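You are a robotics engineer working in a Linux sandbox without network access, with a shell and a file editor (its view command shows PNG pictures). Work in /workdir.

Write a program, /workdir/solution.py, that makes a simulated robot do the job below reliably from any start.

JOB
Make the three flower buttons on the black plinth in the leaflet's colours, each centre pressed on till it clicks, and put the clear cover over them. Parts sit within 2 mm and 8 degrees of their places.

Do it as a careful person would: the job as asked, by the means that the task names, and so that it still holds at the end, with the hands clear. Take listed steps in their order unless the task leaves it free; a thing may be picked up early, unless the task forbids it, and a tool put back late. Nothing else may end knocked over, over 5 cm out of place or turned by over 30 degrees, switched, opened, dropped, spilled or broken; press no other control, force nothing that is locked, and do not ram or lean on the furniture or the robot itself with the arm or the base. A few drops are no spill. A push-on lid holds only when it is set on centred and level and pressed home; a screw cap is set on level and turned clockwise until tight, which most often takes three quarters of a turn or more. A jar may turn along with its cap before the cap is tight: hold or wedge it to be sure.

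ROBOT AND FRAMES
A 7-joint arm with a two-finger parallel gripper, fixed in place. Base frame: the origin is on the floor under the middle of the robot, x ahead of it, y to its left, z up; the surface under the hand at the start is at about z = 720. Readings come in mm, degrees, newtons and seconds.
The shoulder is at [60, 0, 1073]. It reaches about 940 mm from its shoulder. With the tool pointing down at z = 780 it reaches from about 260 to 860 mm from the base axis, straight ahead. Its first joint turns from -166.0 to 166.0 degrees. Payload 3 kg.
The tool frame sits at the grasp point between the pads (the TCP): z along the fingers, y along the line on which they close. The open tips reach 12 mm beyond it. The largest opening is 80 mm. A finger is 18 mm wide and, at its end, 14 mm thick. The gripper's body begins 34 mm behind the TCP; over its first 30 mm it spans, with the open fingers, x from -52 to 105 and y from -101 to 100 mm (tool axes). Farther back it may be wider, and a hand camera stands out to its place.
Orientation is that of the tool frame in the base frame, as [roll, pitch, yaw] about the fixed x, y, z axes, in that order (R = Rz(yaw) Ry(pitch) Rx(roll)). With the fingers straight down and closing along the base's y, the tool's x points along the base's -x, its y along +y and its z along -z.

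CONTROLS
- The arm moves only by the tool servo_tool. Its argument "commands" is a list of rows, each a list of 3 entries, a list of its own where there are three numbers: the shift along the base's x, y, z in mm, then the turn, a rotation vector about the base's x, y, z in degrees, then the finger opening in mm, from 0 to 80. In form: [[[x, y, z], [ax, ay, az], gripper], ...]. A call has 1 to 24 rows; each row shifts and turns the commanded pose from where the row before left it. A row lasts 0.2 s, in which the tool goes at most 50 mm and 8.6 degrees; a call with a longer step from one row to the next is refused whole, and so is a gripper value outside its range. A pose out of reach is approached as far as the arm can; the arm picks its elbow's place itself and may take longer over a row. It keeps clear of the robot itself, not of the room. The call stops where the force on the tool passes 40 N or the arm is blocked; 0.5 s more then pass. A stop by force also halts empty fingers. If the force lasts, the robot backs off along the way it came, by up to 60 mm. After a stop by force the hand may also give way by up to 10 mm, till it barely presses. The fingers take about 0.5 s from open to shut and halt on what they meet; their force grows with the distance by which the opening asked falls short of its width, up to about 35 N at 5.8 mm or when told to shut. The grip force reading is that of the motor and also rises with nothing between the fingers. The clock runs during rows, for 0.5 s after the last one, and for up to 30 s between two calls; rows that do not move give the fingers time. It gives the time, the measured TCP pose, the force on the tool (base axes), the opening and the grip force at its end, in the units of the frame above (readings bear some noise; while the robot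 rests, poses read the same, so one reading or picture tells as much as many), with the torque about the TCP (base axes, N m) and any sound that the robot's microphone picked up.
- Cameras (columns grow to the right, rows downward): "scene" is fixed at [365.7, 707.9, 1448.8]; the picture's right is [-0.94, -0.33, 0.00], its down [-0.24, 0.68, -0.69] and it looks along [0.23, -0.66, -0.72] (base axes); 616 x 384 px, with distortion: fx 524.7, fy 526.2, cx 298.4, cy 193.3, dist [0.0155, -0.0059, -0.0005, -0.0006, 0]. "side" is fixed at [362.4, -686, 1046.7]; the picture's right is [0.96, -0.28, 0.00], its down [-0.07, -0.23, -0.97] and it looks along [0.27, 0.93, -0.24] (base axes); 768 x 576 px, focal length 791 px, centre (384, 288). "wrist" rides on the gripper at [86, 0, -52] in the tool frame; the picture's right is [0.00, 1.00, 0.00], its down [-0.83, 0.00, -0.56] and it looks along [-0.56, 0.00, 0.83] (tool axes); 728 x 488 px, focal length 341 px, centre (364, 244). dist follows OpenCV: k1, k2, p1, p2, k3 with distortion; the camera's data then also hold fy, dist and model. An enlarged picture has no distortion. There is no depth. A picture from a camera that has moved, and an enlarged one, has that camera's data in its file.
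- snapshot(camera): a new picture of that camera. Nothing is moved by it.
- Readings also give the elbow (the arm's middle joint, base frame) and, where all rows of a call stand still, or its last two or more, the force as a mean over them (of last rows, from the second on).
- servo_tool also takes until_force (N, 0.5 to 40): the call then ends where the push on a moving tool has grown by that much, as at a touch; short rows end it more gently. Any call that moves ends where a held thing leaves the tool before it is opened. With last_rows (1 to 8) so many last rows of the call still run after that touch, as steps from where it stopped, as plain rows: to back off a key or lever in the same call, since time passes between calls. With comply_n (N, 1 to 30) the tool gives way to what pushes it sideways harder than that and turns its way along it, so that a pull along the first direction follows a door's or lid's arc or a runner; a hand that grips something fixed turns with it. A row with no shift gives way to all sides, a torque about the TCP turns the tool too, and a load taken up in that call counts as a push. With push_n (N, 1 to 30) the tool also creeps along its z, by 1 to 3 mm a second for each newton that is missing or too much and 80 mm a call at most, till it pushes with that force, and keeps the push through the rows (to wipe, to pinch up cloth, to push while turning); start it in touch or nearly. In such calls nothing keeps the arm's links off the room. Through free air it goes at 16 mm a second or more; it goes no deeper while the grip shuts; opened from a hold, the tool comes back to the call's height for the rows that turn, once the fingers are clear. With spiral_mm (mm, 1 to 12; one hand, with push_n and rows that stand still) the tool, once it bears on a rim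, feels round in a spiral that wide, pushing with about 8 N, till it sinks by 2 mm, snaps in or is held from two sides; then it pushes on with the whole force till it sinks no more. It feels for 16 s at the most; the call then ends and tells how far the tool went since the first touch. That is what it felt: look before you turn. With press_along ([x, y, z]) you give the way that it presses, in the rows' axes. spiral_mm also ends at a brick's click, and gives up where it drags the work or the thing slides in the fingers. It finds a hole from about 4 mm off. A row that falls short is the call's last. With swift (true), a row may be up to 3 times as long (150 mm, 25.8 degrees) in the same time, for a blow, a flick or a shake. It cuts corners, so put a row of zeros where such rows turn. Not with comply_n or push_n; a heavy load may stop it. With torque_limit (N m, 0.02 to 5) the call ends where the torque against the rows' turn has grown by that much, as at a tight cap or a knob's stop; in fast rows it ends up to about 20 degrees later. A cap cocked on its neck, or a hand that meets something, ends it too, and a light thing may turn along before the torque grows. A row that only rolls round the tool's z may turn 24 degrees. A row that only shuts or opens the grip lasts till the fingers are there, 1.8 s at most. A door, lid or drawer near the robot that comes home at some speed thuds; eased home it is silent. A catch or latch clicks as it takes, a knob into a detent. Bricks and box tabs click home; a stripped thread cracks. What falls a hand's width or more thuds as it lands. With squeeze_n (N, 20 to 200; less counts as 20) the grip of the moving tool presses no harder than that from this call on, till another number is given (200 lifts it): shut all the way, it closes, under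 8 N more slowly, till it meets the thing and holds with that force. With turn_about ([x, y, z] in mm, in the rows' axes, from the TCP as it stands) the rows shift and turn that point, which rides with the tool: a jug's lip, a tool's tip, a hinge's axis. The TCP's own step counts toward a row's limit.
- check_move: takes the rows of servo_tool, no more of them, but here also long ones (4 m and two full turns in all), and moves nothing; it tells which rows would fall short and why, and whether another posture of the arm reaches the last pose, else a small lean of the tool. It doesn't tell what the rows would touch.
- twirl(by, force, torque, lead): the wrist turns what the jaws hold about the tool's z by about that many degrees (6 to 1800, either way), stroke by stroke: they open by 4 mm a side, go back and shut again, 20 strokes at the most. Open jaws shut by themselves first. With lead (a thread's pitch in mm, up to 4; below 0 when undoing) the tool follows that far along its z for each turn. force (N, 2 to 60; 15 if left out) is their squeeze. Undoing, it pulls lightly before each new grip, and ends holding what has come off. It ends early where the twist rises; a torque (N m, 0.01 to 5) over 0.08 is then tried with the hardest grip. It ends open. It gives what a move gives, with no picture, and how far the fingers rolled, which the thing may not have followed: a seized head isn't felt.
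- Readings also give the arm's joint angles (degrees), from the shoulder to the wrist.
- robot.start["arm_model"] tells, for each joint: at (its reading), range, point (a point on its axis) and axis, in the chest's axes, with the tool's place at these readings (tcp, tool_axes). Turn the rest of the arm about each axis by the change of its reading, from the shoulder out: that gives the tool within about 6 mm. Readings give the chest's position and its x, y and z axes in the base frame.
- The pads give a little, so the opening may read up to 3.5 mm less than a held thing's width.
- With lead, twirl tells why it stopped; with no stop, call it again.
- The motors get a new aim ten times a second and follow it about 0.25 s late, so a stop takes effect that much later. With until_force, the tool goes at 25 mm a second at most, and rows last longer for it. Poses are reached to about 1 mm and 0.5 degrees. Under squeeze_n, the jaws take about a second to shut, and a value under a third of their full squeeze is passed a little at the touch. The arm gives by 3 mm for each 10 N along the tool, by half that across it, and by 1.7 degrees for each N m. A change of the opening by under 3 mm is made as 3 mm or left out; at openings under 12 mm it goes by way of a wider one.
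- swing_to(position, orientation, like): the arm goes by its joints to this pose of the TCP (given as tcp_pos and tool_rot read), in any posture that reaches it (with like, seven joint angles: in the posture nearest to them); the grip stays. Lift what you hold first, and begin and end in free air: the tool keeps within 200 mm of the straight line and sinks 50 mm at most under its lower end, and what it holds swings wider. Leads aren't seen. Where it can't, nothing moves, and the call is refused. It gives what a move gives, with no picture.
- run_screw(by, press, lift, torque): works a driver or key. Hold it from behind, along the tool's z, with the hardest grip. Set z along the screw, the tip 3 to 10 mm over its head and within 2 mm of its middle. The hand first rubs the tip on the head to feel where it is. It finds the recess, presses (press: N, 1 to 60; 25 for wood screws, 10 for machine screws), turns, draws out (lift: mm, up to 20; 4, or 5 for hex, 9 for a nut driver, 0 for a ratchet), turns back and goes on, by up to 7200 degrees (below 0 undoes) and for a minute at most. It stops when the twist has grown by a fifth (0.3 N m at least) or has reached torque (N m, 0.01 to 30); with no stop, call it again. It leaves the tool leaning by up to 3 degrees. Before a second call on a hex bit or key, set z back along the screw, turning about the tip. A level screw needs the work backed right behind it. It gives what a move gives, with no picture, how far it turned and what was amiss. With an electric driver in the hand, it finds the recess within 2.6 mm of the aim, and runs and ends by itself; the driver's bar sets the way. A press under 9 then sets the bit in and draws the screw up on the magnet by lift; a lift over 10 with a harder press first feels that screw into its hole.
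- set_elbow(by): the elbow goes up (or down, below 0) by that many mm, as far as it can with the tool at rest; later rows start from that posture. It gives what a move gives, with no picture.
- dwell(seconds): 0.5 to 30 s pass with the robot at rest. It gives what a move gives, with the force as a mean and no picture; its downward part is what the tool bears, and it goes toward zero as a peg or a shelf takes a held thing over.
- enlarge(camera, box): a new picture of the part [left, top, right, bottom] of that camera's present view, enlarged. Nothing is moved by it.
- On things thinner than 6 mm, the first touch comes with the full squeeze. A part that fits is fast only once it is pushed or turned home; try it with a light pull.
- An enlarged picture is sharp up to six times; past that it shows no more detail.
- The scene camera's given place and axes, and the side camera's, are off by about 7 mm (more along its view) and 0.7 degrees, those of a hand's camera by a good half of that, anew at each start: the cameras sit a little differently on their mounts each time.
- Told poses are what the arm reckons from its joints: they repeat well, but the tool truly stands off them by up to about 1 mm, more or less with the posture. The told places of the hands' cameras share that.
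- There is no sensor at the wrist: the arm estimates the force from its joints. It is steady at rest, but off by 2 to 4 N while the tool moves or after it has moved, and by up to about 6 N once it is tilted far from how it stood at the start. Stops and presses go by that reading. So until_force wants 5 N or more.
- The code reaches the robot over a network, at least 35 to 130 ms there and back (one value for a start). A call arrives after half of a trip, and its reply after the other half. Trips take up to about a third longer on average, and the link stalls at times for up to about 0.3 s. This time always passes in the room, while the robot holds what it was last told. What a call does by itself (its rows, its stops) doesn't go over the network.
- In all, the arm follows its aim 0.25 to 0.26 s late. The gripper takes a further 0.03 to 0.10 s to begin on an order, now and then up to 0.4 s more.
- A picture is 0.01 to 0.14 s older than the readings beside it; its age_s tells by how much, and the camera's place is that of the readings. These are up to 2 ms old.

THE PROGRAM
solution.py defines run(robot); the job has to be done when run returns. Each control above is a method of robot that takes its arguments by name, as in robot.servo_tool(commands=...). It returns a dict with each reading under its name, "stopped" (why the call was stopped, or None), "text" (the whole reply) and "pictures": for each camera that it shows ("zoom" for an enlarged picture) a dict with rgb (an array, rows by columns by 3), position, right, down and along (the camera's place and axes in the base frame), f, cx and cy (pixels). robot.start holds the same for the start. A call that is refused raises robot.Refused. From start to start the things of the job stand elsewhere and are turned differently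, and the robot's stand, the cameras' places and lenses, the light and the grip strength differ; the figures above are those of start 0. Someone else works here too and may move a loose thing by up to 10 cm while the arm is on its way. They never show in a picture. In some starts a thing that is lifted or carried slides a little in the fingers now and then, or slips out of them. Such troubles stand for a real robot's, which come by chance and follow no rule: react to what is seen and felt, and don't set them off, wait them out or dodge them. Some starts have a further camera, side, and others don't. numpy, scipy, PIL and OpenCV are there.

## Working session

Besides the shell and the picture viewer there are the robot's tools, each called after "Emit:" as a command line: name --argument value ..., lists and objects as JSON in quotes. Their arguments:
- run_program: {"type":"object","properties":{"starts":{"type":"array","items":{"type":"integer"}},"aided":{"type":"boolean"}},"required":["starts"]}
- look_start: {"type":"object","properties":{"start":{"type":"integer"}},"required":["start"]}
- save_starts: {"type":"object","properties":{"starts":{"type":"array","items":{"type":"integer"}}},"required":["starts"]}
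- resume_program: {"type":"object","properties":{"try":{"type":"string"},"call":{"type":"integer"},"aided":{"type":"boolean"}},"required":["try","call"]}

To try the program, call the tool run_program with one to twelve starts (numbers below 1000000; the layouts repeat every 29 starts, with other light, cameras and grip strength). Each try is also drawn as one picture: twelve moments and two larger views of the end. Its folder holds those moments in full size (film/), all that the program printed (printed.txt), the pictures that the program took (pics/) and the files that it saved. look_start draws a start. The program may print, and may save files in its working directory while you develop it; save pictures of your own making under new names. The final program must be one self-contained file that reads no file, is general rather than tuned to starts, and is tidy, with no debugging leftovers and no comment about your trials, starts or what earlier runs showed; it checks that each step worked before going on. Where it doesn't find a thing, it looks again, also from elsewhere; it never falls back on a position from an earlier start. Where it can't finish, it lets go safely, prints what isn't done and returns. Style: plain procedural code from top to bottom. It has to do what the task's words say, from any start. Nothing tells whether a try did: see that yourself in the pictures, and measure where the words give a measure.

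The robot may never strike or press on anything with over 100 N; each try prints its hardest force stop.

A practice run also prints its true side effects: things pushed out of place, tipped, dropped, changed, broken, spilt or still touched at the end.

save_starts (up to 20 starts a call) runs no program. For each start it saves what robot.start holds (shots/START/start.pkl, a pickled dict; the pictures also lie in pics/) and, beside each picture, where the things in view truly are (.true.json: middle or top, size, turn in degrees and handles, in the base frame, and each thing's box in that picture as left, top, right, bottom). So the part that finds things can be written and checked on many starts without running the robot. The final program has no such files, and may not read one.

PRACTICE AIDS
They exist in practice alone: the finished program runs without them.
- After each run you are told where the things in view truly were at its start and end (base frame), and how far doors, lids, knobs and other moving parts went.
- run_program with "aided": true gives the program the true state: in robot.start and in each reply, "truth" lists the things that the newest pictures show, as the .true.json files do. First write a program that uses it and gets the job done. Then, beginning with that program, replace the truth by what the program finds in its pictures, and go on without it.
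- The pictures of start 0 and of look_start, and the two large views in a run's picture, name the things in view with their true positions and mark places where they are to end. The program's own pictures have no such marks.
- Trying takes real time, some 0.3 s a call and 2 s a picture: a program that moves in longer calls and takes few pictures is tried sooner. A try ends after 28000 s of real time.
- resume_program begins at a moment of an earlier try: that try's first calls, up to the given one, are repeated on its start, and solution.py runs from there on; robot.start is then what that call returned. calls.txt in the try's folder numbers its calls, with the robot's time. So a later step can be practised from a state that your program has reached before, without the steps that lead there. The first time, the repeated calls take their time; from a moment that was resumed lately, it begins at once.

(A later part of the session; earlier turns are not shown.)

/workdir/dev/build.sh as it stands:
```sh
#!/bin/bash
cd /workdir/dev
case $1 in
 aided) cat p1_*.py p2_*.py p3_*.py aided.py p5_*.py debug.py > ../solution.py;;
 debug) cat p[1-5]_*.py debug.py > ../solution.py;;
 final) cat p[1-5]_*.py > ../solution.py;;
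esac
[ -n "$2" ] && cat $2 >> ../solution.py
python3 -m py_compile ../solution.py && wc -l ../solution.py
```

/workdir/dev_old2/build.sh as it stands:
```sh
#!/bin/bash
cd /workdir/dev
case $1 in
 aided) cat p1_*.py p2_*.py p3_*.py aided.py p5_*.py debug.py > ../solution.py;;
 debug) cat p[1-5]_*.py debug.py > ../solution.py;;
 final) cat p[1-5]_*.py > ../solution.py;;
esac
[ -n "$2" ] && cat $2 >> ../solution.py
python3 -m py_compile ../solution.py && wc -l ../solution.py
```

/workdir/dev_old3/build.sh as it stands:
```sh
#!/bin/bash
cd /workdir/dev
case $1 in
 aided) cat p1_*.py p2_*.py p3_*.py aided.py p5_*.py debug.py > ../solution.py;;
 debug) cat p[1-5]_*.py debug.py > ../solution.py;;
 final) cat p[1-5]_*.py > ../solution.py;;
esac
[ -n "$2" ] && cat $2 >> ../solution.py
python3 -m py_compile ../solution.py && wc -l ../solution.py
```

```bash
cd /workdir/dev; cat ds.py; echo ------; cat d4.py; echo -----; cat ev1.py; echo -----; cat off.py; echo ----; cat sm.py; cat lg.sh; ls ../runs | tail -30
```

```text
exec(open('/workdir/dev/off.py').read())
DIRS=sorted([d for d in glob.glob('/workdir/runs/01[1-4]_start*')+glob.glob('/workdir/runs/023_*') if d!='/workdir/runs/012_start6'],key=lambda d:int(d.split('start')[1]))
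def num(d): return int(d.split('start')[1])
def dirof(n): return [d for d in DIRS if num(d)==n][0]
def load(d,tags=None):
    l=pickle.load(open(d+'/log.pkl','rb'))
    files=[f for f in sorted(glob.glob(d+'/pics/*.png'),key=lambda f:int(os.path.basename(f).split('_')[0])) if not os.path.basename(f).startswith('000')]
    keys=sorted(l['views']); assert len(keys)==len(files),(d,len(keys),len(files))
    V=[]
    for k,f in zip(keys,files):
        v=dict(l['views'][k]); v['n']=k; v['file']=f; v.setdefault('tag',('cal',))
        if tags and v['tag'][0] not in tags: continue
        v['rgb']=cv2.imread(f)[:,:,::-1].copy(); v['pose']=v['told'].copy(); V.append(v)
    l['V']=V
    l['camera']=NOM@mount_pose(np.mean([errof(inverse(NOM)@inverse(v['tool'])@v['told']) for v in l['views'].values()],0)); state['camera']=l['camera']
    for v in V: v['tool']=v['told']@inverse(l['camera'])
    T={}
    for tr in [json.load(open(f))['things'] for f in glob.glob('/workdir/shots/%d/pics/*.true.json'%num(d))]+l['truths'][:30]:
        for t in tr:
            if not any(k[0]==t['name'] and np.hypot(k[1]-t['centre'][0],k[2]-t['centre'][1])<5 for k in T): T[(t['name'],*t['centre'][:2])]=t
    l['T']=list(T.values())
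    c=json.load(open(d+'/pics/000_scene.json')); p,a=np.array(c['position']),np.array(c['along']); l['aim']=p+a*(720-p[2])/a[2]
    if os.path.exists('/workdir/dev/mounts.pkl'): l['best']=pickle.load(open('/workdir/dev/mounts.pkl','rb')).get(num(d))
    return l
def tagged(l,*t): return [v for v in l['V'] if v['tag'][0] in t]
def setmount(l,e):
    state['mount']=mount_pose(np.array(e))
    for v in l['V']: v['pose']=v['told']@state['mount']
def true(l,word): return [t for t in l['T'] if word in t['name']]
def errof(M): return np.r_[M[:3,3],Rotation.from_matrix(M[:3,:3]).as_rotvec(degrees=True)]
def prep(d):
    l=load(d,('survey',)); setmount(l,l['best']); state['corner']=np.round(l['aim'][:2])-450; state['middle']=l['aim']
    l['M']={k:v.astype(np.float32) for k,v in np.load('/workdir/dev/maps/%d.npz'%num(d)).items()}; state['colours']=l['M']['c727']; state['stacks']=[[],[],[]]; state['table tint']=0; state['table tint']=np.median(tint(state['colours'][250:650,250:650]).reshape(-1,2),0)
    f='/workdir/dev/maps/lf%d.pkl'%num(d); state['leaflet']=pickle.load(open(f,'rb')) if os.path.exists(f) else None
    return l
------
exec(open('/workdir/dev/ds.py').read())
ims=[];labs=[]
for d in DIRS:
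    l=prep(d); s='%3d'%num(d); B=find_backs(l['M']['e729']); C=find_centres(l['M']['e725'],[p for _,p in B[:3]])
    for kind,f in (('back',B),('centre',C)):
        T=[t for t in l['T'] if t['name']=='button '+kind]; s+=' | '
        for t in T:
            if min(np.hypot(*(P[:2,3]-t['centre'][:2])) for _,P in f)>8: ims.insert(0,cv2.getRectSubPix(state['colours'].astype(np.uint8),(60,60),tuple((t['centre'][:2]-state['corner']).tolist()))); labs.insert(0,'%d MISS'%num(d))
        if kind=='back': s=s[:3]; continue
        for i,(sc,P) in enumerate(f[:5]):
            e=min(np.hypot(*(P[:2,3]-t['centre'][:2])) for t in T)
            s+=('%.2f(%.0f) '%(sc,e) if e<8 else 'F%.2f '%sc)
            if e>=8: ims.append(cv2.getRectSubPix(state['colours'].astype(np.uint8),(60,60),tuple((P[:2,3]-state['corner']).tolist()))); labs.append('%d %s %.2f'%(num(d),kind[0],sc))
    print(s,end='\n' if num(d)%2 else '   ')
sheet(ims[:48],'m.png',16,110,labs)
-----
# reload a run's views offline
exec(open('/workdir/dev/off.py').read())
def run_views(d):
    L=pickle.load(open(d+'/log.pkl','rb')); files=sorted(glob.glob(d+'/pics/*.png')); files=[f for f in files if 'zoom' in f or 'wrist' in f]
    by={}
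    for f in files:
        j=json.load(open(f[:-4]+'.json')); by.setdefault(tuple(np.round(j['position'],1))+(round(j['f']),round(j['cx'])),f)
    for k in ("mount","leaflet","camera","middle","plinth","table tint"):
        if L.get(k) is not None: state[k]=L[k]
    def get(n):
        v=dict(L['views'][n]); f=by[tuple(np.round(v['told'][:3,3],1))+(round(v['f']),round(v['middle'][0]+.5))]
        v['rgb']=cv2.imread(f)[:,:,::-1].copy(); v['file']=f; v['n']=n
        state['built']=v['built'] if 'built' in v else [(k,s) for k,c,s in STEPS[:v['done']]]
        return v
    return L,get
-----
# offline helpers: load the program's functions and saved pictures
import sys, json, glob, os, pickle, time, cv2, numpy as np
for _f in sorted(glob.glob('/workdir/dev/p[0-9]_*.py')): exec(compile(open(_f).read(),_f,'exec'))
np.set_printoptions(precision=2,suppress=True,linewidth=170)
NOM=np.eye(4); NOM[:3,:3]=Rotation.from_matrix(np.array([[0,1,0],[-.827,0,-.562],[-.562,0,.827]]).T).as_matrix(); NOM[:3,3]=[86.5,0,-52.5]
state.update(mount=np.eye(4),built=[],load=NO_LOAD,turns={})
def loadv(f,opening=80):
    d=json.load(open(f[:-4]+'.json')); d['rgb']=cv2.imread(f)[:,:,::-1].copy()
    state['tool']=told_pose(d)@inverse(NOM); state['opening']=opening
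    v=hand_view(d); v['file']=f; return v
def draw(view,kind,pose,im=None,col=(0,255,0)):
    im=view['rgb'].copy() if im is None else im
    for u in visible_outline(view,kind,pose)[1]: cv2.circle(im,tuple(np.round(u*16).astype(int).tolist()),20,col,-1,cv2.LINE_AA,4)
    return im
def sheet(ims,out,cols=3,w=480,labels=None):
    t=[]
    for i,im in enumerate(ims):
        im=cv2.resize(im,(w,int(w*im.shape[0]/im.shape[1])),interpolation=cv2.INTER_AREA)
        if labels: cv2.putText(im,str(labels[i]),(3,14),0,0.45,(255,255,0),1)
        t.append(im)
    h=max(i.shape[0] for i in t); t=[np.vstack([i,np.zeros((h-i.shape[0],w,3),np.uint8)]) for i in t]
    while len(t)%cols: t.append(np.zeros_like(t[0]))
    cv2.imwrite(out,np.vstack([np.hstack(t[i:i+cols]) for i in range(0,len(t),cols)])[:,:,::-1])
def show(p): return '%s yaw %.1f tilt %.1f'%(p[:3,3],bearing(p[:3,0]),tilt_of(p))
----
# compact summary of runs: sm.py 026 [more prefixes]
import sys,glob,re,pickle,numpy as np,os
def wrapped(a,p): return (a+p/2)%p-p/2
for pre in sys.argv[1:]:
  for d in sorted(glob.glob('/workdir/runs/%s*'%pre),key=lambda d:int(d.split('start')[1])):
    L=open(d+'/log.txt').read().split('\n'); n=int(d.split('start')[1]); ev=[]
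    for l in L:
        m=re.match(r'\[(\d+) (\d+)s\] +(.*)',l)
        if not m: continue
        c,t,r=m.groups()
        if r.startswith('END'): end=r[4:]+' t'+t
        elif 'left the tool' in r: ev.append(c+':SLIP')
        elif r.startswith('SURVEY') and int(c)>25: ev.append(c+':surv')
        elif r.startswith('PICK') and r.endswith('None'): ev.append(c+':pick-'+r.split()[1])
        elif r.startswith('INSERT') and 'False' in r: ev.append(c+':ins-'+r.split()[1])
        elif r.startswith('PLACE') and 'False' in r: ev.append(c+':place-'+r.split()[1])
        elif 'out of reach' in r: ev.append(c+':REACH')
        elif '!! stopped' in r and 'as much as was asked' not in r: ev.append(c+':STOP')
        elif '!! heard' in r and 'heard: snap' not in r: ev.append(c+':'+r.split('heard:')[1][:14].strip())
        elif r.startswith('agree draw_nearer'): ev.append(c+':draw')
        elif r.startswith('NOTE') and r.split()[1] not in ('LOST','LEAVE'): ev.append(c+':'+r.split()[1].replace('SEARCH','S'))
    s=''
    E=pickle.load(open(d+'/log.pkl','rb')).get('end')
    if E:
        E={(t['name'],*t['centre']):t for t in E}.values(); P=[t for t in E if 'plinth' in t['name']][0]; a=np.radians(P['yaw']); R=np.array([[np.cos(a),np.sin(a)],[-np.sin(a),np.cos(a)]]); bad=[]; k=0; worst=0
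        for t in E:
            nm=t['name']; xy=R@(np.array(t['centre'][:2])-P['centre'][:2]); z=t['centre'][2]; y=t['yaw']-P['yaw']
            if 'petal' in nm:
                x={'orange':-55,'white':-55,'pink':0,'yellow':0,'green':55,'red':55}[nm.split()[1]]; ye=abs(wrapped(y-36*('small' in nm),72)); zz=754 if 'small' in nm else 751; xy=xy-(0.85 if 'small' in nm else 1.18)*np.array([np.cos(np.radians(y)),np.sin(np.radians(y))])
            elif 'button' in nm: x=55*np.clip(round(xy[0]/55),-1,1); ye=0; zz=761 if 'centre' in nm else 751
            elif 'cover' in nm: x=0; ye=abs(wrapped(y,180)); zz=757.5
            else: continue
            k+=1; worst=max(worst,ye)
            if np.hypot(xy[0]-x,xy[1])>2.3 or ye>6 or abs(z-zz)>1.1 or t.get('tilt',0)>5: bad.append('%s(%.0f,%.0f,%.0f y%.0f t%s)'%(nm.replace(' petal ring','').replace('button ',''),xy[0]-x,xy[1],z-zz,ye,t.get('tilt')))
        s=('OK%d y%.0f'%(k,worst) if not bad else 'BAD '+' '.join(bad[:3])+' +%d'%max(len(bad)-3,0))
    print('%s L%d %s snaps%d %s |'%(os.path.basename(d),n%29,end,sum('heard: snap' in l for l in L),s),' '.join(ev[:24]))
#!/bin/bash
# lg.sh run from to [width]
awk -v a=$2 -v b=$3 '{c=substr($1,2)+0} c>=a && c<=b' /workdir/runs/$1/log.txt | sed -e 's/  */ /g' -e 's/, / /g' -e "s/{'until_force': 6.0}/UF/" -e 's/: the force on the tool changed by as much as was asked.*//' -e 's/agree //' -e 's/servo /s/' | cut -c1-${4:-170}
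033_start47
033_start51
033_start52
033_start53
033_start54
034_start51
034_start53
034_start55
034_start56
034_start57
035_start44
035_start56
035_start57
036_start58
036_start59
036_start60
036_start61
036_start62
036_start63
036_start64
036_start65
036_start66
036_start67
036_start68
036_start69
037_start58
037_start60
037_start61
037_start64
037_start67
```

```bash
cd /workdir/dev; ./build.sh debug; cp -r /workdir/dev/bak36 /tmp/bak36 2>/dev/null; mkdir -p bak38; cp p[1-5]_*.py bak38/; cat p3_motion.py
```

```text
1911 ../solution.py
# ---------------------------------------------------------------- what the hand must keep clear of

BODY_POINTS = np.vstack([
    box_points((-22, -102, -60), (22, 102, -34), 12.0), box_points((-32, -110, -105), (32, 104, -60), 20.0),
    box_points((-53, -22, -102), (-32, 22, -56), 15.0), box_points((-62, -62, -240), (62, 62, -105), 30.0),
    apply(shift(90, 0, -62) @ turn(y=-34.0), box_points((-15, -15, -13), (13, 15, 13), 10.0))])
NO_LOAD = np.zeros((0, 3))


def finger_points(opening):
    return np.vstack([box_points(low, high, 4.0) for low, high in finger_boxes(opening)])


def distance_to(points, kind, pose):
    """The least distance of the points from a thing, below 0 inside it."""
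    local = apply(inverse(pose), points)
    least = np.inf
    for half_x, half_y, bottom, top in SOLIDS[kind]:
        level = abs(local[:, :2]) - [half_x, half_y] if half_y else np.hypot(*local[:, :2].T)[:, None] - half_x
        beyond = np.c_[level, abs(local[:, 2] - (top + bottom) / 2) - (top - bottom) / 2]
        least = (np.linalg.norm(np.maximum(beyond, 0), axis=1) + np.minimum(beyond.max(1), 0)).min(initial=least)
    return least


def leaflet_gaps(points):
    """Each point's distance from the leaflets, below 0 behind them."""
    leaflet = state["leaflet"]
    if leaflet is None:
        return np.full(len(points), 1000.0)
    local = apply(inverse(leaflet["pose"]), points)
    beside = np.interp(local[:, 0], leaflet["sideways"], leaflet["bare"])
    return np.where(beside > 3.0, np.hypot(np.maximum(local[:, 2], 0.0), beside - 3.0), local[:, 2])


def leaflet_gap(tool):
    """The distance of the hand and its load from the leaflets."""
    return leaflet_gaps(apply(tool, np.vstack([BODY_POINTS, finger_boxes(80.0).reshape(-1, 3), state["load"]]))).min()


def obstacles():
    """Kind and pose of all that is known to stand on the table."""
    seated = [(kind, proper_pose(kind, seat)) for kind, seat in state["built"]]
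    return [("plinth", state["plinth"])] + seated + [(thing["kind"], thing["pose"]) for thing in state["things"]]


def clearance(tool, opening, work):
    """The hand's least distance from its surroundings. The fingers may meet what lies at the work's pose, and touch down."""
    body, fingers = apply(tool, BODY_POINTS), apply(tool, finger_points(opening))
    least = min(leaflet_gaps(np.vstack([body, fingers])).min() - 2.0, body[:, 2].min() - TABLE)
    body = body[body[:, 2] < TABLE + 80.0]
    for kind, pose in obstacles():
        free = kind != "plinth" and apart(pose, work) < 6.0
        least = min(least, distance_to(body if free else np.vstack([body, fingers + [0, 0, 4.0 * (kind == "plinth")]]), kind, pose))
    return least


def spare_reach(tool):
    """By how much the arm could stretch farther in this pose."""
    flange = tool[:3, 3] - 207.0 * tool[:3, 2] - SHOULDER
    along = flange @ tool[:3, 2]
    return 719.0 - np.hypot(along, np.sqrt(flange @ flange - along ** 2) - 88.0)


def awkwardness(tool):
    """A cost for wrist headings far from the natural one; infinite out of reach."""
    heading = tool_angles(tool)[0] - bearing(tool[:3, 3])
    if not -92.0 <= heading <= 190.0 or spare_reach(tool) < 4.0:
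        return np.inf
    return abs(heading) / 90.0 + max(12.0 - spare_reach(tool), 0.0) / 4.0


# ---------------------------------------------------------------- moving

OVER_THE_SHOULDER = ((-380, 250, 1200, 10), (-380, -50, 1200, 30), (-60, -150, 1330, 30), (200, -150, 1330, 15), (450, 0, 1150, 0))
STILL = np.zeros(6)


def holding():
    return len(state["load"]) > 0


def note(reply):
    """Keep the readings of a reply, where a load was lost and which centres were heard to snap on or pop off; True if it was not stopped."""
    tool = shift(*reply["tcp_pos"])
    tool[:3, :3] = Rotation.from_euler("xyz", reply["tool_rot"], degrees=True).as_matrix()
    state.update(tool=tool, opening=reply["opening"], force=np.array(reply["ft_force"], float), joints=reply["joint angles"])
    if holding() and (reply["opening"] < state["width"] - 5.5 or "left the tool" in (reply.get("stopped") or "")):
        state.update(dropped=apply(tool, state["load"]).mean(0), load=NO_LOAD)
    for sound in re.findall(r"\b(?:snap|click|pop)", " ".join(line for line in reply["text"].splitlines() if line.startswith("heard"))):
        seat = {min(range(len(SEATS)), key=lambda seat: apart(tool, proper_pose("centre", seat)))}
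        state["clicked"] = state["clicked"] - seat if sound == "pop" else state["clicked"] | seat
    return not reply.get("stopped")


def rows_of(changes):
    return [[[float(v) for v in change[:3]], [float(v) for v in change[3:]], float(state["grip"])] for change in changes]


def servo(changes, **options):
    """Send rows of (shift, turn); False if they were stopped."""
    rows = rows_of(changes)
    return all(note(state["robot"].servo_tool(commands=rows[first:first + 24], **options)) for first in range(0, len(rows), 24))


def poses_between(start, end, step, turn_step=7.5):
    (heading, lean), (last_heading, last_lean) = tool_angles(start), tool_angles(end)
    way = end[:3, 3] - start[:3, 3]
    angle = np.hypot(last_heading - heading, np.linalg.norm(last_lean - lean))
    count = int(np.ceil(max(np.linalg.norm(way) / step, angle / turn_step, 1.0)))
    return [tool_pose(start[:3, 3] + t * way, heading + t * (last_heading - heading), lean + t * (last_lean - lean))
            for t in np.arange(1, count + 1) / count]


def move(*targets, step=35.0, rest=0, **options):
    """Go in straight lines through the targets; False if stopped on the way."""
    poses = [state["tool"]]
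    for target in targets:
        poses += poses_between(poses[-1], target, step)
    return servo([difference(a, b) for a, b in zip(poses, poses[1:])] + [STILL] * rest, **options)


def rise(height, step=15.0, rest=0):
    return move(shift(z=height) @ state["tool"], step=step, rest=rest)


def settle(target, within=0.3):
    """Land on a target in free air. The arm skips tiny steps, so each correction rides on a small bob."""
    bob = np.array([0, 0, 2.5, 0, 0, 0])
    for attempt in range(8):
        miss = difference(state["tool"], target)
        if np.hypot(*miss[:2]) < within + 0.03 * attempt and abs(miss[2]) < 1.0 and np.linalg.norm(miss[3:]) < 0.6:
            return
        if np.linalg.norm(miss[:3]) > 10.0 or np.linalg.norm(miss[3:]) > 5.0 or not servo([bob + miss, -bob]):
            return


def lower(target, step=2.0, force=6.0):
    """Go down to the target, the last bit slowly, and stop at a touch: how far above it the tool ends."""
    way = difference(state["tool"], target)
    length = max(np.linalg.norm(way[:3]), 1.0)
    marks = np.r_[np.linspace(0.0, max(length - 4.0, 0.0), int(length / step) + 1), np.linspace(max(length - 4.0, 0.0), length, 5)]
    servo([way * part / length for part in np.diff(marks) if part > 0.0], until_force=force)
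    return state["tool"][2, 3] - target[2, 3]


def set_grip(opening):
    """Open or shut the fingers. Tips that rub on the table can stop them once."""
    state["grip"] = float(np.clip(opening, 0.0, 80.0))
    return servo([STILL] * 3) or servo([STILL] * 3)


def travel(target, opening=None):
    """Rise over the things, go across, keeping off the leaflet, and come down on the target: whether it got there."""
    if not holding():
        straighten()
    here, hand = state["tool"], np.vstack([BODY_POINTS, [0, 0, TIP], state["load"]])
    lowest = min(apply(pose, hand)[:, 2].min() - pose[2, 3] for pose in (here, target))
    height = max(TABLE + 62.0 - lowest, min(here[2, 3], target[2, 3]))
    start, end = (at_height(pose, max(pose[2, 3], height)) for pose in (here, target))
    across, needed = [end], min(12.0, leaflet_gap(start) - 1.0, leaflet_gap(end) - 1.0)
    for back in (30.0, 60.0, 90.0, 120.0):
        way = [start] + across
        if min(leaflet_gap(pose) for a, b in zip(way, way[1:]) for pose in poses_between(a, b, 20.0)) >= needed:
            break
        across = [shift(*back * unit(state["leaflet"]["pose"][:3, 2] * [1, 1, 0])) @ pose for pose in (start, end)] + [end]
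    if start[2, 3] > here[2, 3] + 3.0 and not move(start, step=20.0):
        return False
    if opening is not None and not holding():
        state["grip"] = opening
    return move(*across, target, rest=2) and np.linalg.norm(difference(state["tool"], target)) < 10.0


def reachable(*targets):
    poses = [state["tool"], *targets]
    reply = state["robot"].check_move(commands=rows_of([difference(a, b) for a, b in zip(poses, poses[1:])]))
    return "would fall short" not in reply


def swing(target):
    """Go to a pose in free air by the joints, into the arm's natural posture."""
    angles = Rotation.from_matrix(target[:3, :3]).as_euler("xyz", degrees=True)
    try:
        note(state["robot"].swing_to(position=target[:3, 3].tolist(), orientation=angles.tolist(),
                                     like=[bearing(target[:3, 3]), 0, 0, 130, 0, 50, 0]))
    except state["robot"].Refused:
        move(target)


def straighten():
    """Leaning grips can leave the arm wound up or the wrist bent backward: draw back into free air and undo that."""
    tool, joints = state["tool"], state["joints"]
    side = bearing(tool[:3, 3])
    if abs(wrapped(joints[0] - side)) > 75.0 or joints[5] < 5.0:
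        home = tool_pose(500.0 * direction(side) + [0, 0, TABLE + 280.0], side)
        move(at_height(tool, max(tool[2, 3], TABLE + 150.0)), shift(*home[:3, 3] - tool[:3, 3]) @ tool)
        swing(home)


def unwind(target):
    """Reach the first pose. An arm that begins behind the robot's mast has to come over the shoulder."""
    if state["tool"][0, 3] < 0 and not reachable(at_height(target, state["tool"][2, 3])):
        way = [state["tool"]] + [tool_pose(place, heading) for *place, heading in OVER_THE_SHOULDER]
        for start, end in zip(way, way[1:]):
            servo([difference(start, end) / 12] * 12)
    swing(target)


def look(points, margin):
    """The views (one or none) that the hand camera gives of these points, enlarged."""
    lens = state["lens"]
    pixels = project({**lens, "pose": state["tool"] @ state["camera"] @ state["mount"]}, points)
    distance = np.linalg.norm(np.mean(points, 0) - apply(state["tool"], state["camera"][:3, 3]))
    size = np.array(lens["size"], float)
    low, high = pixels.min(0) - margin * lens["f"] / distance, pixels.max(0) + margin * lens["f"] / distance
    low, high = np.clip(low, 0, size), np.clip(high, 0, size)
    if (high - low < 6).any():
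        return []
    half = size / 2 * np.clip(((high - low) / size).max(), 1 / 6, 1.0)
    middle = np.clip((low + high) / 2, half, size - half)
    box = [int(round(v)) for v in (*(middle - half), *(middle + half))]
    return [hand_view(state["robot"].enlarge(camera="wrist", box=box)["pictures"]["zoom"])]


def look_at(kind, pose, margin=6.0):
    return look(apply(pose, corners_of(kind)), margin)


def viewpoint(point, height, ahead, turned=0.0):
    """A free pose in reach with the TCP that high over the point and up to that far beyond it."""
    heading = bearing(point) + np.clip(45.0 + wrapped(turned - 45.0), -80.0, 170.0)
    pose = tool_pose(point + [0, 0, height] + ahead * direction(heading), heading)
    for _ in range(40):
        if spare_reach(pose) > 15.0 and leaflet_gap(pose) > 20.0:
            break
        pose = shift(*-6.0 * direction(bearing(point))) @ pose
    return pose
```

Emit:
run_program --starts '[70,71,72,73,74,75,76,77,78,79,80,81]' --aided true

```text
start 70: the program ran to its end; ended at 616 s after 459 calls; force stops 0; side effects: none; picture: runs/038_start70/film.png
truly, at the start (base frame, mm): sample plinth middle [652.0, 124.0, 733.0], turned -86.0 degrees; button back middle [527.0, -23.0, 730.0], turned -112.0 degrees; large orange petal ring middle [653.0, 389.0, 742.0], turned -91.0 degrees; small white petal ring middle [728.0, 318.0, 742.0], turned -60.0 degrees; button back middle [798.0, -12.0, 730.0], turned 161.0 degrees; large pink petal ring middle [729.0, 388.0, 742.0], turned -74.0 degrees; small yellow petal ring middle [578.0, 320.0, 742.0], turned -43.0 degrees; button back middle [576.0, 101.0, 730.0], turned 71.0 degrees; large green petal ring middle [579.0, 390.0, 742.0], turned -57.0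 degrees; small red petal ring middle [653.0, 320.0, 742.0], turned -26.0 degrees; clear cover middle [765.0, 112.0, 737.0], turned -97.0 degrees; button centre middle [736.0, -98.0, 725.0], turned 137.0 degrees; button centre middle [497.0, 122.0, 725.0], turned -173.0 degrees; button centre middle [506.0, 18.0, 725.0], turned -169.0 degrees
truly, at the end (base frame, mm): sample plinth middle [653.0, 123.0, 733.0], turned -86.0 degrees; button back middle [649.0, 178.0, 751.0], turned -101.0 degrees; large orange petal ring middle [648.0, 176.0, 751.0], turned -89.0 degrees; small white petal ring middle [650.0, 178.0, 754.0], turned 21.0 degrees; button back middle [657.0, 69.0, 751.0], turned 161.0 degrees; large pink petal ring middle [654.0, 123.0, 751.0], turned -15.0 degrees; small yellow petal ring middle [654.0, 123.0, 754.0], turned 22.0 degrees; button back middle [653.0, 123.0, 751.0], turned 66.0 degrees; large green petal ring middle [658.0, 69.0, 751.0], turned -15.0 degrees; small red petal ring middle [658.0, 69.0, 754.0], turned 22.0 degrees; clear cover middle [653.0, 124.0, 757.0], turned -85.0 degrees; button centre middle [653.0, 123.0, 761.0], turned -146.0 degrees; button centre middle [657.0, 69.0, 761.0], turned -179.0 degrees; button centre middle [649.0, 178.0, 761.0], turned -162.0 degrees; parts rail middle [665.0, -45.0, 729.0], turned 0.0 degrees; green sieve middle [580.0, -207.0, 734.0], turned -81.0 degrees

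start 71: the program ran to its end; ended at 617 s after 447 calls; force stops 0; side effects: none; picture: runs/038_start71/film.png
truly, at the start (base frame, mm): sample plinth middle [723.0, 69.0, 733.0], turned -88.0 degrees; button back middle [894.0, -100.0, 730.0], turned -88.0 degrees; large orange petal ring middle [741.0, 333.0, 742.0], turned -89.0 degrees; small white petal ring middle [818.0, 265.0, 742.0], turned -58.0 degrees; button back middle [642.0, 202.0, 730.0], turned 130.0 degrees; large pink petal ring middle [816.0, 334.0, 742.0], turned -72.0 degrees; small yellow petal ring middle [668.0, 263.0, 742.0], turned -41.0 degrees; button back middle [767.0, -167.0, 730.0], turned -138.0 degrees; large green petal ring middle [667.0, 332.0, 742.0], turned -55.0 degrees; small red petal ring middle [743.0, 264.0, 742.0], turned -24.0 degrees; clear cover middle [854.0, 96.0, 737.0], turned -73.0 degrees; button centre middle [852.0, -41.0, 725.0], turned -73.0 degrees; button centre middle [600.0, -154.0, 725.0], turned 48.0 degrees; button centre middle [614.0, -14.0, 725.0], turned -135.0 degrees; peg board middle [742.0, 300.0, 733.0], turned -89.0 degrees
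truly, at the end (base frame, mm): sample plinth middle [723.0, 69.0, 733.0], turned -88.0 degrees; button back middle [725.0, 14.0, 751.0], turned -68.0 degrees; large orange petal ring middle [722.0, 123.0, 751.0], turned -89.0 degrees; small white petal ring middle [722.0, 124.0, 754.0], turned -52.0 degrees; button back middle [722.0, 124.0, 751.0], turned 117.0 degrees; large pink petal ring middle [724.0, 69.0, 751.0], turned -17.0 degrees; small yellow petal ring middle [724.0, 70.0, 754.0], turned 19.0 degrees; button back middle [723.0, 69.0, 751.0], turned -116.0 degrees; large green petal ring middle [726.0, 14.0, 751.0], turned -18.0 degrees; small red petal ring middle [725.0, 14.0, 754.0], turned -126.0 degrees; clear cover middle [724.0, 70.0, 757.0], turned 92.0 degrees; button centre middle [725.0, 14.0, 761.0], turned -123.0 degrees; button centre middle [723.0, 69.0, 761.0], turned 70.0 degrees; button centre middle [722.0, 124.0, 761.0], turned -121.0 degrees; parts rail middle [765.0, -95.0, 729.0], turned 0.0 degrees; green sieve middle [680.0, -257.0, 734.0], turned -81.0 degrees

start 72: the program ran to its end; ended at 473 s after 358 calls; force stops 0; side effects: none; picture: runs/038_start72/film.png
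truly, at the start (base frame, mm): sample plinth middle [548.0, 114.0, 733.0], turned 3.0 degrees; button back middle [658.0, -53.0, 730.0], turned 89.0 degrees; large orange petal ring middle [706.0, 363.0, 742.0], turned -128.0 degrees; small white petal ring middle [722.0, 262.0, 742.0], turned -97.0 degrees; button back middle [581.0, 16.0, 730.0], turned 133.0 degrees; large pink petal ring middle [765.0, 317.0, 742.0], turned -111.0 degrees; small yellow petal ring middle [605.0, 355.0, 742.0], turned -80.0 degrees; button back middle [729.0, 53.0, 730.0], turned -14.0 degrees; large green petal ring middle [648.0, 409.0, 742.0], turned -94.0 degrees; small red petal ring middle [664.0, 308.0, 742.0], turned -63.0 degrees; clear cover middle [852.0, 107.0, 737.0], turned -90.0 degrees; button centre middle [697.0, -75.0, 725.0], turned 164.0 degrees; button centre middle [739.0, 166.0, 725.0], turned -179.0 degrees; button centre middle [796.0, 90.0, 725.0], turned 145.0 degrees; peg board middle [686.0, 338.0, 733.0], turned -128.0 degrees
truly, at the end (base frame, mm): sample plinth middle [548.0, 114.0, 733.0], turned 3.0 degrees; button back middle [548.0, 114.0, 751.0], turned 97.0 degrees; large orange petal ring middle [493.0, 110.0, 751.0], turned -142.0 degrees; small white petal ring middle [494.0, 110.0, 754.0], turned -106.0 degrees; button back middle [493.0, 111.0, 751.0], turned 141.0 degrees; large pink petal ring middle [547.0, 113.0, 751.0], turned -141.0 degrees; small yellow petal ring middle [548.0, 113.0, 754.0], turned -105.0 degrees; button back middle [603.0, 117.0, 751.0], turned -55.0 degrees; large green petal ring middle [601.0, 117.0, 751.0], turned -141.0 degrees; small red petal ring middle [602.0, 117.0, 754.0], turned -105.0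 degrees; clear cover middle [549.0, 114.0, 757.0], turned -177.0 degrees; button centre middle [603.0, 117.0, 761.0], turned 177.0 degrees; button centre middle [548.0, 114.0, 761.0], turned 176.0 degrees; button centre middle [493.0, 111.0, 761.0], turned 149.0 degrees; parts rail middle [706.0, 4.0, 729.0], turned 1.0 degrees; green sieve middle [630.0, -157.0, 734.0], turned -81.0 degrees

start 73: the program ran to its end; ended at 609 s after 471 calls; force stops 0; side effects: none; picture: runs/038_start73/film.png
truly, at the start (base frame, mm): sample plinth middle [709.0, -8.0, 733.0], turned -93.0 degrees; button back middle [840.0, 18.0, 730.0], turned -171.0 degrees; large orange petal ring middle [734.0, 237.0, 742.0], turned -83.0 degrees; small white petal ring middle [818.0, 177.0, 742.0], turned -52.0 degrees; button back middle [809.0, -193.0, 730.0], turned -170.0 degrees; large pink petal ring middle [809.0, 246.0, 742.0], turned -66.0 degrees; small yellow petal ring middle [669.0, 159.0, 742.0], turned -35.0 degrees; button back middle [856.0, -102.0, 730.0], turned 114.0 degrees; large green petal ring middle [661.0, 228.0, 742.0], turned -49.0 degrees; small red petal ring middle [744.0, 169.0, 742.0], turned -18.0 degrees; clear cover middle [540.0, -29.0, 737.0], turned -77.0 degrees; button centre middle [466.0, -102.0, 725.0], turned -65.0 degrees; button centre middle [628.0, -194.0, 725.0], turned -65.0 degrees; button centre middle [549.0, -181.0, 725.0], turned -46.0 degrees; peg board middle [738.0, 205.0, 733.0], turned -83.0 degrees
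truly, at the end (base frame, mm): sample plinth middle [709.0, -8.0, 733.0], turned -93.0 degrees; button back middle [705.0, -63.0, 751.0], turned -172.0 degrees; large orange petal ring middle [712.0, 46.0, 751.0], turned -93.0 degrees; small white petal ring middle [713.0, 47.0, 754.0], turned 15.0 degrees; button back middle [713.0, 47.0, 751.0], turned -137.0 degrees; large pink petal ring middle [710.0, -9.0, 751.0], turned -23.0 degrees; small yellow petal ring middle [710.0, -8.0, 754.0], turned 15.0 degrees; button back middle [709.0, -8.0, 751.0], turned 116.0 degrees; large green petal ring middle [706.0, -62.0, 751.0], turned 52.0 degrees; small red petal ring middle [706.0, -63.0, 754.0], turned 16.0 degrees; clear cover middle [708.0, -8.0, 757.0], turned -93.0 degrees; button centre middle [709.0, -8.0, 761.0], turned -52.0 degrees; button centre middle [713.0, 47.0, 761.0], turned -87.0 degrees; button centre middle [705.0, -63.0, 761.0], turned -32.0 degrees; parts rail middle [715.0, -145.0, 729.0], turned 0.0 degrees; green sieve middle [630.0, -307.0, 734.0], turned -81.0 degrees

start 74: the program ran to its end; ended at 572 s after 442 calls; force stops 0; side effects: none; picture: runs/038_start74/film.png
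truly, at the start (base frame, mm): sample plinth middle [676.0, 74.0, 733.0], turned -95.0 degrees; button back middle [825.0, -225.0, 730.0], turned -102.0 degrees; large orange petal ring middle [706.0, 314.0, 742.0], turned -102.0 degrees; small white petal ring middle [765.0, 230.0, 742.0], turned -71.0 degrees; button back middle [648.0, -136.0, 730.0], turned -114.0 degrees; large pink petal ring middle [780.0, 298.0, 742.0], turned -85.0 degrees; small yellow petal ring middle [619.0, 262.0, 742.0], turned -54.0 degrees; button back middle [596.0, 12.0, 730.0], turned 173.0 degrees; large green petal ring middle [634.0, 330.0, 742.0], turned -68.0 degrees; small red petal ring middle [692.0, 246.0, 742.0], turned -37.0 degrees; clear cover middle [798.0, 90.0, 737.0], turned -108.0 degrees; button centre middle [810.0, -152.0, 725.0], turned -136.0 degrees; button centre middle [845.0, -73.0, 725.0], turned -50.0 degrees; button centre middle [650.0, -179.0, 725.0], turned -102.0 degrees; peg board middle [699.0, 282.0, 733.0], turned -102.0 degrees; parts rail middle [715.0, -95.0, 729.0], turned 0.0 degrees
truly, at the end (base frame, mm): sample plinth middle [674.0, 74.0, 733.0], turned -96.0 degrees; button back middle [668.0, 19.0, 751.0], turned -84.0 degrees; large orange petal ring middle [681.0, 127.0, 751.0], turned -96.0 degrees; small white petal ring middle [682.0, 129.0, 754.0], turned 12.0 degrees; button back middle [674.0, 74.0, 751.0], turned -30.0 degrees; large pink petal ring middle [676.0, 74.0, 751.0], turned -25.0 degrees; small yellow petal ring middle [676.0, 74.0, 754.0], turned 11.0 degrees; button back middle [680.0, 129.0, 751.0], turned -172.0 degrees; large green petal ring middle [670.0, 19.0, 751.0], turned -25.0 degrees; small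 red petal ring middle [670.0, 19.0, 754.0], turned 11.0 degrees; clear cover middle [675.0, 73.0, 757.0], turned -96.0 degrees; button centre middle [674.0, 74.0, 761.0], turned -100.0 degrees; button centre middle [680.0, 129.0, 761.0], turned -31.0 degrees; button centre middle [668.0, 19.0, 761.0], turned -39.0 degrees; parts rail middle [715.0, -95.0, 729.0], turned 0.0 degrees; green sieve middle [630.0, -257.0, 734.0], turned -81.0 degrees

start 75: the program ran to its end; ended at 432 s after 352 calls; force stops 0; side effects: none; picture: runs/038_start75/film.png
truly, at the start (base frame, mm): sample plinth middle [580.0, 144.0, 733.0], turned 44.0 degrees; button back middle [635.0, -38.0, 730.0], turned -121.0 degrees; large orange petal ring middle [585.0, 395.0, 742.0], turned -106.0 degrees; small white petal ring middle [638.0, 308.0, 742.0], turned -75.0 degrees; button back middle [797.0, -108.0, 730.0], turned -18.0 degrees; large pink petal ring middle [657.0, 374.0, 742.0], turned -89.0 degrees; small yellow petal ring middle [494.0, 349.0, 742.0], turned -58.0 degrees; button back middle [782.0, 32.0, 730.0], turned 141.0 degrees; large green petal ring middle [513.0, 416.0, 742.0], turned -72.0 degrees; small red petal ring middle [566.0, 329.0, 742.0], turned -41.0 degrees; clear cover middle [746.0, 231.0, 737.0], turned -91.0 degrees; button centre middle [709.0, -39.0, 725.0], turned -39.0 degrees; button centre middle [408.0, 62.0, 725.0], turned -53.0 degrees; button centre middle [537.0, -61.0, 725.0], turned 174.0 degrees
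truly, at the end (base frame, mm): sample plinth middle [580.0, 144.0, 733.0], turned 44.0 degrees; button back middle [540.0, 105.0, 751.0], turned -23.0 degrees; large orange petal ring middle [539.0, 104.0, 751.0], turned -101.0 degrees; small white petal ring middle [540.0, 104.0, 754.0], turned -65.0 degrees; button back middle [579.0, 144.0, 751.0], turned 3.0 degrees; large pink petal ring middle [578.0, 142.0, 751.0], turned -101.0 degrees; small yellow petal ring middle [579.0, 143.0, 754.0], turned -64.0 degrees; button back middle [619.0, 181.0, 751.0], turned 163.0 degrees; large green petal ring middle [619.0, 180.0, 751.0], turned -100.0 degrees; small red petal ring middle [620.0, 182.0, 754.0], turned 8.0 degrees; clear cover middle [579.0, 143.0, 757.0], turned -136.0 degrees; button centre middle [619.0, 181.0, 761.0], turned 68.0 degrees; button centre middle [579.0, 144.0, 761.0], turned -50.0 degrees; button centre middle [540.0, 105.0, 761.0], turned -171.0 degrees; parts rail middle [665.0, 5.0, 729.0], turned 0.0 degrees; peg board middle [576.0, 364.0, 733.0], turned -106.0 degrees

start 76: the program ran to its end; ended at 445 s after 358 calls; force stops 0; side effects: none; picture: runs/038_start76/film.png
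truly, at the start (base frame, mm): sample plinth middle [624.0, 68.0, 733.0], turned -177.0 degrees; button back middle [901.0, -160.0, 730.0], turned 118.0 degrees; large orange petal ring middle [725.0, 225.0, 742.0], turned -89.0 degrees; small white petal ring middle [802.0, 157.0, 742.0], turned -58.0 degrees; button back middle [909.0, -108.0, 730.0], turned 62.0 degrees; large pink petal ring middle [801.0, 226.0, 742.0], turned -72.0 degrees; small yellow petal ring middle [652.0, 155.0, 742.0], turned -41.0 degrees; button back middle [775.0, 67.0, 730.0], turned -34.0 degrees; large green petal ring middle [651.0, 224.0, 742.0], turned -55.0 degrees; small red petal ring middle [727.0, 156.0, 742.0], turned -24.0 degrees; clear cover middle [870.0, 24.0, 737.0], turned -90.0 degrees; button centre middle [749.0, -89.0, 725.0], turned 22.0 degrees; button centre middle [800.0, -61.0, 725.0], turned 81.0 degrees; button centre middle [736.0, -18.0, 725.0], turned -115.0 degrees; green sieve middle [680.0, -307.0, 734.0], turned -81.0 degrees; orange sieve middle [680.0, -427.0, 734.0], turned -96.0 degrees
truly, at the end (base frame, mm): sample plinth middle [624.0, 68.0, 733.0], turned -177.0 degrees; button back middle [623.0, 68.0, 751.0], turned 152.0 degrees; large orange petal ring middle [678.0, 69.0, 751.0], turned -106.0 degrees; small white petal ring middle [680.0, 69.0, 754.0], turned -70.0 degrees; button back middle [568.0, 66.0, 751.0], turned 74.0 degrees; large pink petal ring middle [622.0, 67.0, 751.0], turned -106.0 degrees; small yellow petal ring middle [623.0, 67.0, 754.0], turned -70.0 degrees; button back middle [679.0, 70.0, 751.0], turned -33.0 degrees; large green petal ring middle [567.0, 64.0, 751.0], turned -106.0 degrees; small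 red petal ring middle [569.0, 66.0, 754.0], turned 3.0 degrees; clear cover middle [623.0, 68.0, 757.0], turned -177.0 degrees; button centre middle [679.0, 70.0, 761.0], turned 88.0 degrees; button centre middle [568.0, 66.0, 761.0], turned 87.0 degrees; button centre middle [623.0, 68.0, 761.0], turned -105.0 degrees; peg board middle [726.0, 192.0, 733.0], turned -89.0 degrees; parts rail middle [765.0, -145.0, 729.0], turned 0.0 degrees

start 77: the program ran to its end; ended at 458 s after 349 calls; force stops 0; side effects: none; picture: runs/038_start77/film.png
truly, at the start (base frame, mm): sample plinth middle [524.0, 186.0, 733.0], turned 177.0 degrees; button back middle [513.0, 34.0, 730.0], turned 47.0 degrees; large orange petal ring middle [595.0, 470.0, 742.0], turned -111.0 degrees; small white petal ring middle [641.0, 379.0, 742.0], turned -80.0 degrees; button back middle [554.0, 99.0, 730.0], turned -156.0 degrees; large pink petal ring middle [665.0, 444.0, 742.0], turned -94.0 degrees; small yellow petal ring middle [501.0, 432.0, 742.0], turned -63.0 degrees; button back middle [511.0, 270.0, 730.0], turned 58.0 degrees; large green petal ring middle [525.0, 497.0, 742.0], turned -77.0 degrees; small red petal ring middle [571.0, 405.0, 742.0], turned -46.0 degrees; clear cover middle [770.0, 210.0, 737.0], turned -92.0 degrees; button centre middle [807.0, 20.0, 725.0], turned 147.0 degrees; button centre middle [672.0, 150.0, 725.0], turned 79.0 degrees; button centre middle [705.0, -10.0, 725.0], turned 165.0 degrees; green sieve middle [580.0, -107.0, 734.0], turned -81.0 degrees; parts rail middle [665.0, 55.0, 729.0], turned 0.0 degrees
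truly, at the end (base frame, mm): sample plinth middle [524.0, 186.0, 733.0], turned 177.0 degrees; button back middle [579.0, 183.0, 751.0], turned 56.0 degrees; large orange petal ring middle [578.0, 182.0, 751.0], turned -110.0 degrees; small white petal ring middle [578.0, 183.0, 754.0], turned -146.0 degrees; button back middle [524.0, 186.0, 751.0], turned -156.0 degrees; large pink petal ring middle [523.0, 185.0, 751.0], turned -110.0 degrees; small yellow petal ring middle [524.0, 185.0, 754.0], turned -74.0 degrees; button back middle [469.0, 189.0, 751.0], turned 55.0 degrees; large green petal ring middle [469.0, 188.0, 751.0], turned -111.0 degrees; small red petal ring middle [470.0, 188.0, 754.0], turned -75.0 degrees; clear cover middle [524.0, 186.0, 757.0], turned 178.0 degrees; button centre middle [579.0, 183.0, 761.0], turned 159.0 degrees; button centre middle [469.0, 189.0, 761.0], turned 86.0 degrees; button centre middle [524.0, 186.0, 761.0], turned 176.0 degrees; parts rail middle [665.0, 55.0, 729.0], turned 0.0 degrees; peg board middle [583.0, 440.0, 733.0], turned -111.0 degrees

start 78: the program ran to its end; ended at 434 s after 357 calls; force stops 0; side effects: none; picture: runs/038_start78/film.png
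truly, at the start (base frame, mm): sample plinth middle [583.0, 54.0, 733.0], turned -178.0 degrees; button back middle [632.0, -26.0, 730.0], turned 116.0 degrees; large orange petal ring middle [673.0, 320.0, 742.0], turned -110.0 degrees; small white petal ring middle [720.0, 228.0, 742.0], turned -79.0 degrees; button back middle [773.0, -74.0, 730.0], turned -170.0 degrees; large pink petal ring middle [744.0, 294.0, 742.0], turned -93.0 degrees; small yellow petal ring middle [579.0, 281.0, 742.0], turned -62.0 degrees; button back middle [787.0, -178.0, 730.0], turned -41.0 degrees; large green petal ring middle [604.0, 346.0, 742.0], turned -76.0 degrees; small red petal ring middle [650.0, 255.0, 742.0], turned -45.0 degrees; clear cover middle [765.0, 83.0, 737.0], turned -85.0 degrees; button centre middle [598.0, -18.0, 725.0], turned -125.0 degrees; button centre middle [807.0, -62.0, 725.0], turned -13.0 degrees; button centre middle [547.0, -18.0, 725.0], turned -66.0 degrees; peg board middle [662.0, 289.0, 733.0], turned -110.0 degrees
truly, at the end (base frame, mm): sample plinth middle [583.0, 54.0, 733.0], turned -178.0 degrees; button back middle [638.0, 56.0, 751.0], turned 128.0 degrees; large orange petal ring middle [637.0, 54.0, 751.0], turned -105.0 degrees; small white petal ring middle [638.0, 55.0, 754.0], turned -69.0 degrees; button back middle [528.0, 51.0, 751.0], turned 176.0 degrees; large pink petal ring middle [582.0, 52.0, 751.0], turned -107.0 degrees; small yellow petal ring middle [583.0, 53.0, 754.0], turned -71.0 degrees; button back middle [583.0, 53.0, 751.0], turned -22.0 degrees; large green petal ring middle [527.0, 49.0, 751.0], turned -106.0 degrees; small red petal ring middle [528.0, 50.0, 754.0], turned -70.0 degrees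; clear cover middle [582.0, 53.0, 757.0], turned -177.0 degrees; button centre middle [528.0, 51.0, 761.0], turned -65.0 degrees; button centre middle [583.0, 53.0, 761.0], turned -7.0 degrees; button centre middle [638.0, 56.0, 761.0], turned -3.0 degrees; parts rail middle [665.0, -95.0, 729.0], turned 0.0 degrees; peg board middle [662.0, 289.0, 733.0], turned -110.0 degrees

start 79: the program ran to its end; ended at 622 s after 432 calls; force stops 0; side effects: none; picture: runs/038_start79/film.png
truly, at the start (base frame, mm): sample plinth middle [586.0, 225.0, 733.0], turned 173.0 degrees; button back middle [525.0, 314.0, 730.0], turned -139.0 degrees; large orange petal ring middle [677.0, 421.0, 742.0], turned -88.0 degrees; small white petal ring middle [755.0, 354.0, 742.0], turned -57.0 degrees; button back middle [778.0, -31.0, 730.0], turned 21.0 degrees; large pink petal ring middle [752.0, 423.0, 742.0], turned -71.0 degrees; small yellow petal ring middle [605.0, 348.0, 742.0], turned -40.0 degrees; button back middle [706.0, -77.0, 730.0], turned 165.0 degrees; large green petal ring middle [603.0, 418.0, 742.0], turned -54.0 degrees; small red petal ring middle [680.0, 351.0, 742.0], turned -23.0 degrees; clear cover middle [761.0, 131.0, 737.0], turned -90.0 degrees; button centre middle [600.0, 99.0, 725.0], turned -47.0 degrees; button centre middle [695.0, 100.0, 725.0], turned 29.0 degrees; button centre middle [526.0, -52.0, 725.0], turned 123.0 degrees; parts rail middle [665.0, 5.0, 729.0], turned 0.0 degrees; green sieve middle [580.0, -157.0, 734.0], turned -81.0 degrees
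truly, at the end (base frame, mm): sample plinth middle [587.0, 225.0, 733.0], turned 173.0 degrees; button back middle [642.0, 217.0, 751.0], turned -150.0 degrees; large orange petal ring middle [641.0, 216.0, 751.0], turned -115.0 degrees; small white petal ring middle [642.0, 217.0, 754.0], turned -79.0 degrees; button back middle [532.0, 232.0, 751.0], turned 59.0 degrees; large pink petal ring middle [585.0, 223.0, 751.0], turned -117.0 degrees; small yellow petal ring middle [586.0, 224.0, 754.0], turned -81.0 degrees; button back middle [586.0, 225.0, 751.0], turned -111.0 degrees; large green petal ring middle [531.0, 231.0, 751.0], turned -116.0 degrees; small red petal ring middle [532.0, 231.0, 754.0], turned -79.0 degrees; clear cover middle [586.0, 225.0, 757.0], turned 172.0 degrees; button centre middle [532.0, 232.0, 761.0], turned -37.0 degrees; button centre middle [642.0, 217.0, 761.0], turned 41.0 degrees; button centre middle [586.0, 225.0, 761.0], turned 153.0 degrees; peg board middle [678.0, 388.0, 733.0], turned -88.0 degrees; parts rail middle [665.0, 5.0, 729.0], turned 0.0 degrees

start 80: the program ran to its end; ended at 481 s after 365 calls; force stops 0; side effects: none; picture: runs/038_start80/film.png
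truly, at the start (base frame, mm): sample plinth middle [705.0, 39.0, 733.0], turned 90.0 degrees; button back middle [563.0, 210.0, 730.0], turned -160.0 degrees; large orange petal ring middle [741.0, 329.0, 742.0], turned -102.0 degrees; small white petal ring middle [801.0, 245.0, 742.0], turned -71.0 degrees; button back middle [610.0, -158.0, 730.0], turned 9.0 degrees; large pink petal ring middle [815.0, 314.0, 742.0], turned -85.0 degrees; small yellow petal ring middle [654.0, 276.0, 742.0], turned -54.0 degrees; button back middle [805.0, -147.0, 730.0], turned -67.0 degrees; large green petal ring middle [668.0, 344.0, 742.0], turned -68.0 degrees; small red petal ring middle [728.0, 261.0, 742.0], turned -37.0 degrees; clear cover middle [798.0, 81.0, 737.0], turned -90.0 degrees; button centre middle [576.0, 12.0, 725.0], turned 48.0 degrees; button centre middle [850.0, -99.0, 725.0], turned -138.0 degrees; button centre middle [550.0, -63.0, 725.0], turned 152.0 degrees; parts rail middle [715.0, -95.0, 729.0], turned 0.0 degrees; green sieve middle [630.0, -257.0, 734.0], turned -81.0 degrees
truly, at the end (base frame, mm): sample plinth middle [705.0, 39.0, 733.0], turned 90.0 degrees; button back middle [705.0, -16.0, 751.0], turned -175.0 degrees; large orange petal ring middle [704.0, -16.0, 751.0], turned 162.0 degrees; small white petal ring middle [704.0, -16.0, 754.0], turned -163.0 degrees; button back middle [706.0, 39.0, 751.0], turned 30.0 degrees; large pink petal ring middle [707.0, 39.0, 751.0], turned 19.0 degrees; small yellow petal ring middle [707.0, 38.0, 754.0], turned -17.0 degrees; button back middle [706.0, 95.0, 751.0], turned -29.0 degrees; large green petal ring middle [707.0, 95.0, 751.0], turned 18.0 degrees; small red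 petal ring middle [706.0, 94.0, 754.0], turned -90.0 degrees; clear cover middle [705.0, 38.0, 757.0], turned -90.0 degrees; button centre middle [706.0, 95.0, 761.0], turned 58.0 degrees; button centre middle [706.0, 39.0, 761.0], turned -127.0 degrees; button centre middle [705.0, -16.0, 761.0], turned 163.0 degrees; parts rail middle [715.0, -95.0, 729.0], turned 0.0 degrees; peg board middle [734.0, 297.0, 733.0], turned -102.0 degrees

start 81: the program ran to its end; ended at 433 s after 346 calls; force stops 0; side effects: none; picture: runs/038_start81/film.png
truly, at the start (base frame, mm): sample plinth middle [552.0, 0.0, 733.0], turned 173.0 degrees; button back middle [765.0, -138.0, 730.0], turned 33.0 degrees; large orange petal ring middle [634.0, 320.0, 742.0], turned -78.0 degrees; small white petal ring middle [722.0, 268.0, 742.0], turned -47.0 degrees; button back middle [635.0, -126.0, 730.0], turned -172.0 degrees; large pink petal ring middle [707.0, 336.0, 742.0], turned -61.0 degrees; small yellow petal ring middle [576.0, 237.0, 742.0], turned -30.0 degrees; button back middle [584.0, -159.0, 730.0], turned -177.0 degrees; large green petal ring middle [561.0, 305.0, 742.0], turned -44.0 degrees; small red petal ring middle [649.0, 253.0, 742.0], turned -13.0 degrees; clear cover middle [780.0, 27.0, 737.0], turned -88.0 degrees; button centre middle [541.0, 102.0, 725.0], turned -130.0 degrees; button centre middle [702.0, 133.0, 725.0], turned 73.0 degrees; button centre middle [704.0, 10.0, 725.0], turned 100.0 degrees; peg board middle [641.0, 288.0, 733.0], turned -78.0 degrees; parts rail middle [665.0, -95.0, 729.0], turned 0.0 degrees
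truly, at the end (base frame, mm): sample plinth middle [552.0, 0.0, 733.0], turned 173.0 degrees; button back middle [552.0, 0.0, 751.0], turned 47.0 degrees; large orange petal ring middle [606.0, -8.0, 751.0], turned -115.0 degrees; small white petal ring middle [606.0, -7.0, 754.0], turned -79.0 degrees; button back middle [498.0, 7.0, 751.0], turned -82.0 degrees; large pink petal ring middle [551.0, -1.0, 751.0], turned -115.0 degrees; small yellow petal ring middle [552.0, -1.0, 754.0], turned -79.0 degrees; button back middle [607.0, -7.0, 751.0], turned -151.0 degrees; large green petal ring middle [497.0, 5.0, 751.0], turned -116.0 degrees; small red petal ring middle [498.0, 6.0, 754.0], turned -7.0 degrees; clear cover middle [552.0, 0.0, 757.0], turned 173.0 degrees; button centre middle [607.0, -7.0, 761.0], turned -146.0 degrees; button centre middle [498.0, 6.0, 761.0], turned 66.0 degrees; button centre middle [552.0, 0.0, 761.0], turned 104.0 degrees; parts rail middle [665.0, -95.0, 729.0], turned 0.0 degrees; green sieve middle [580.0, -257.0, 734.0], turned -81.0 degrees
```

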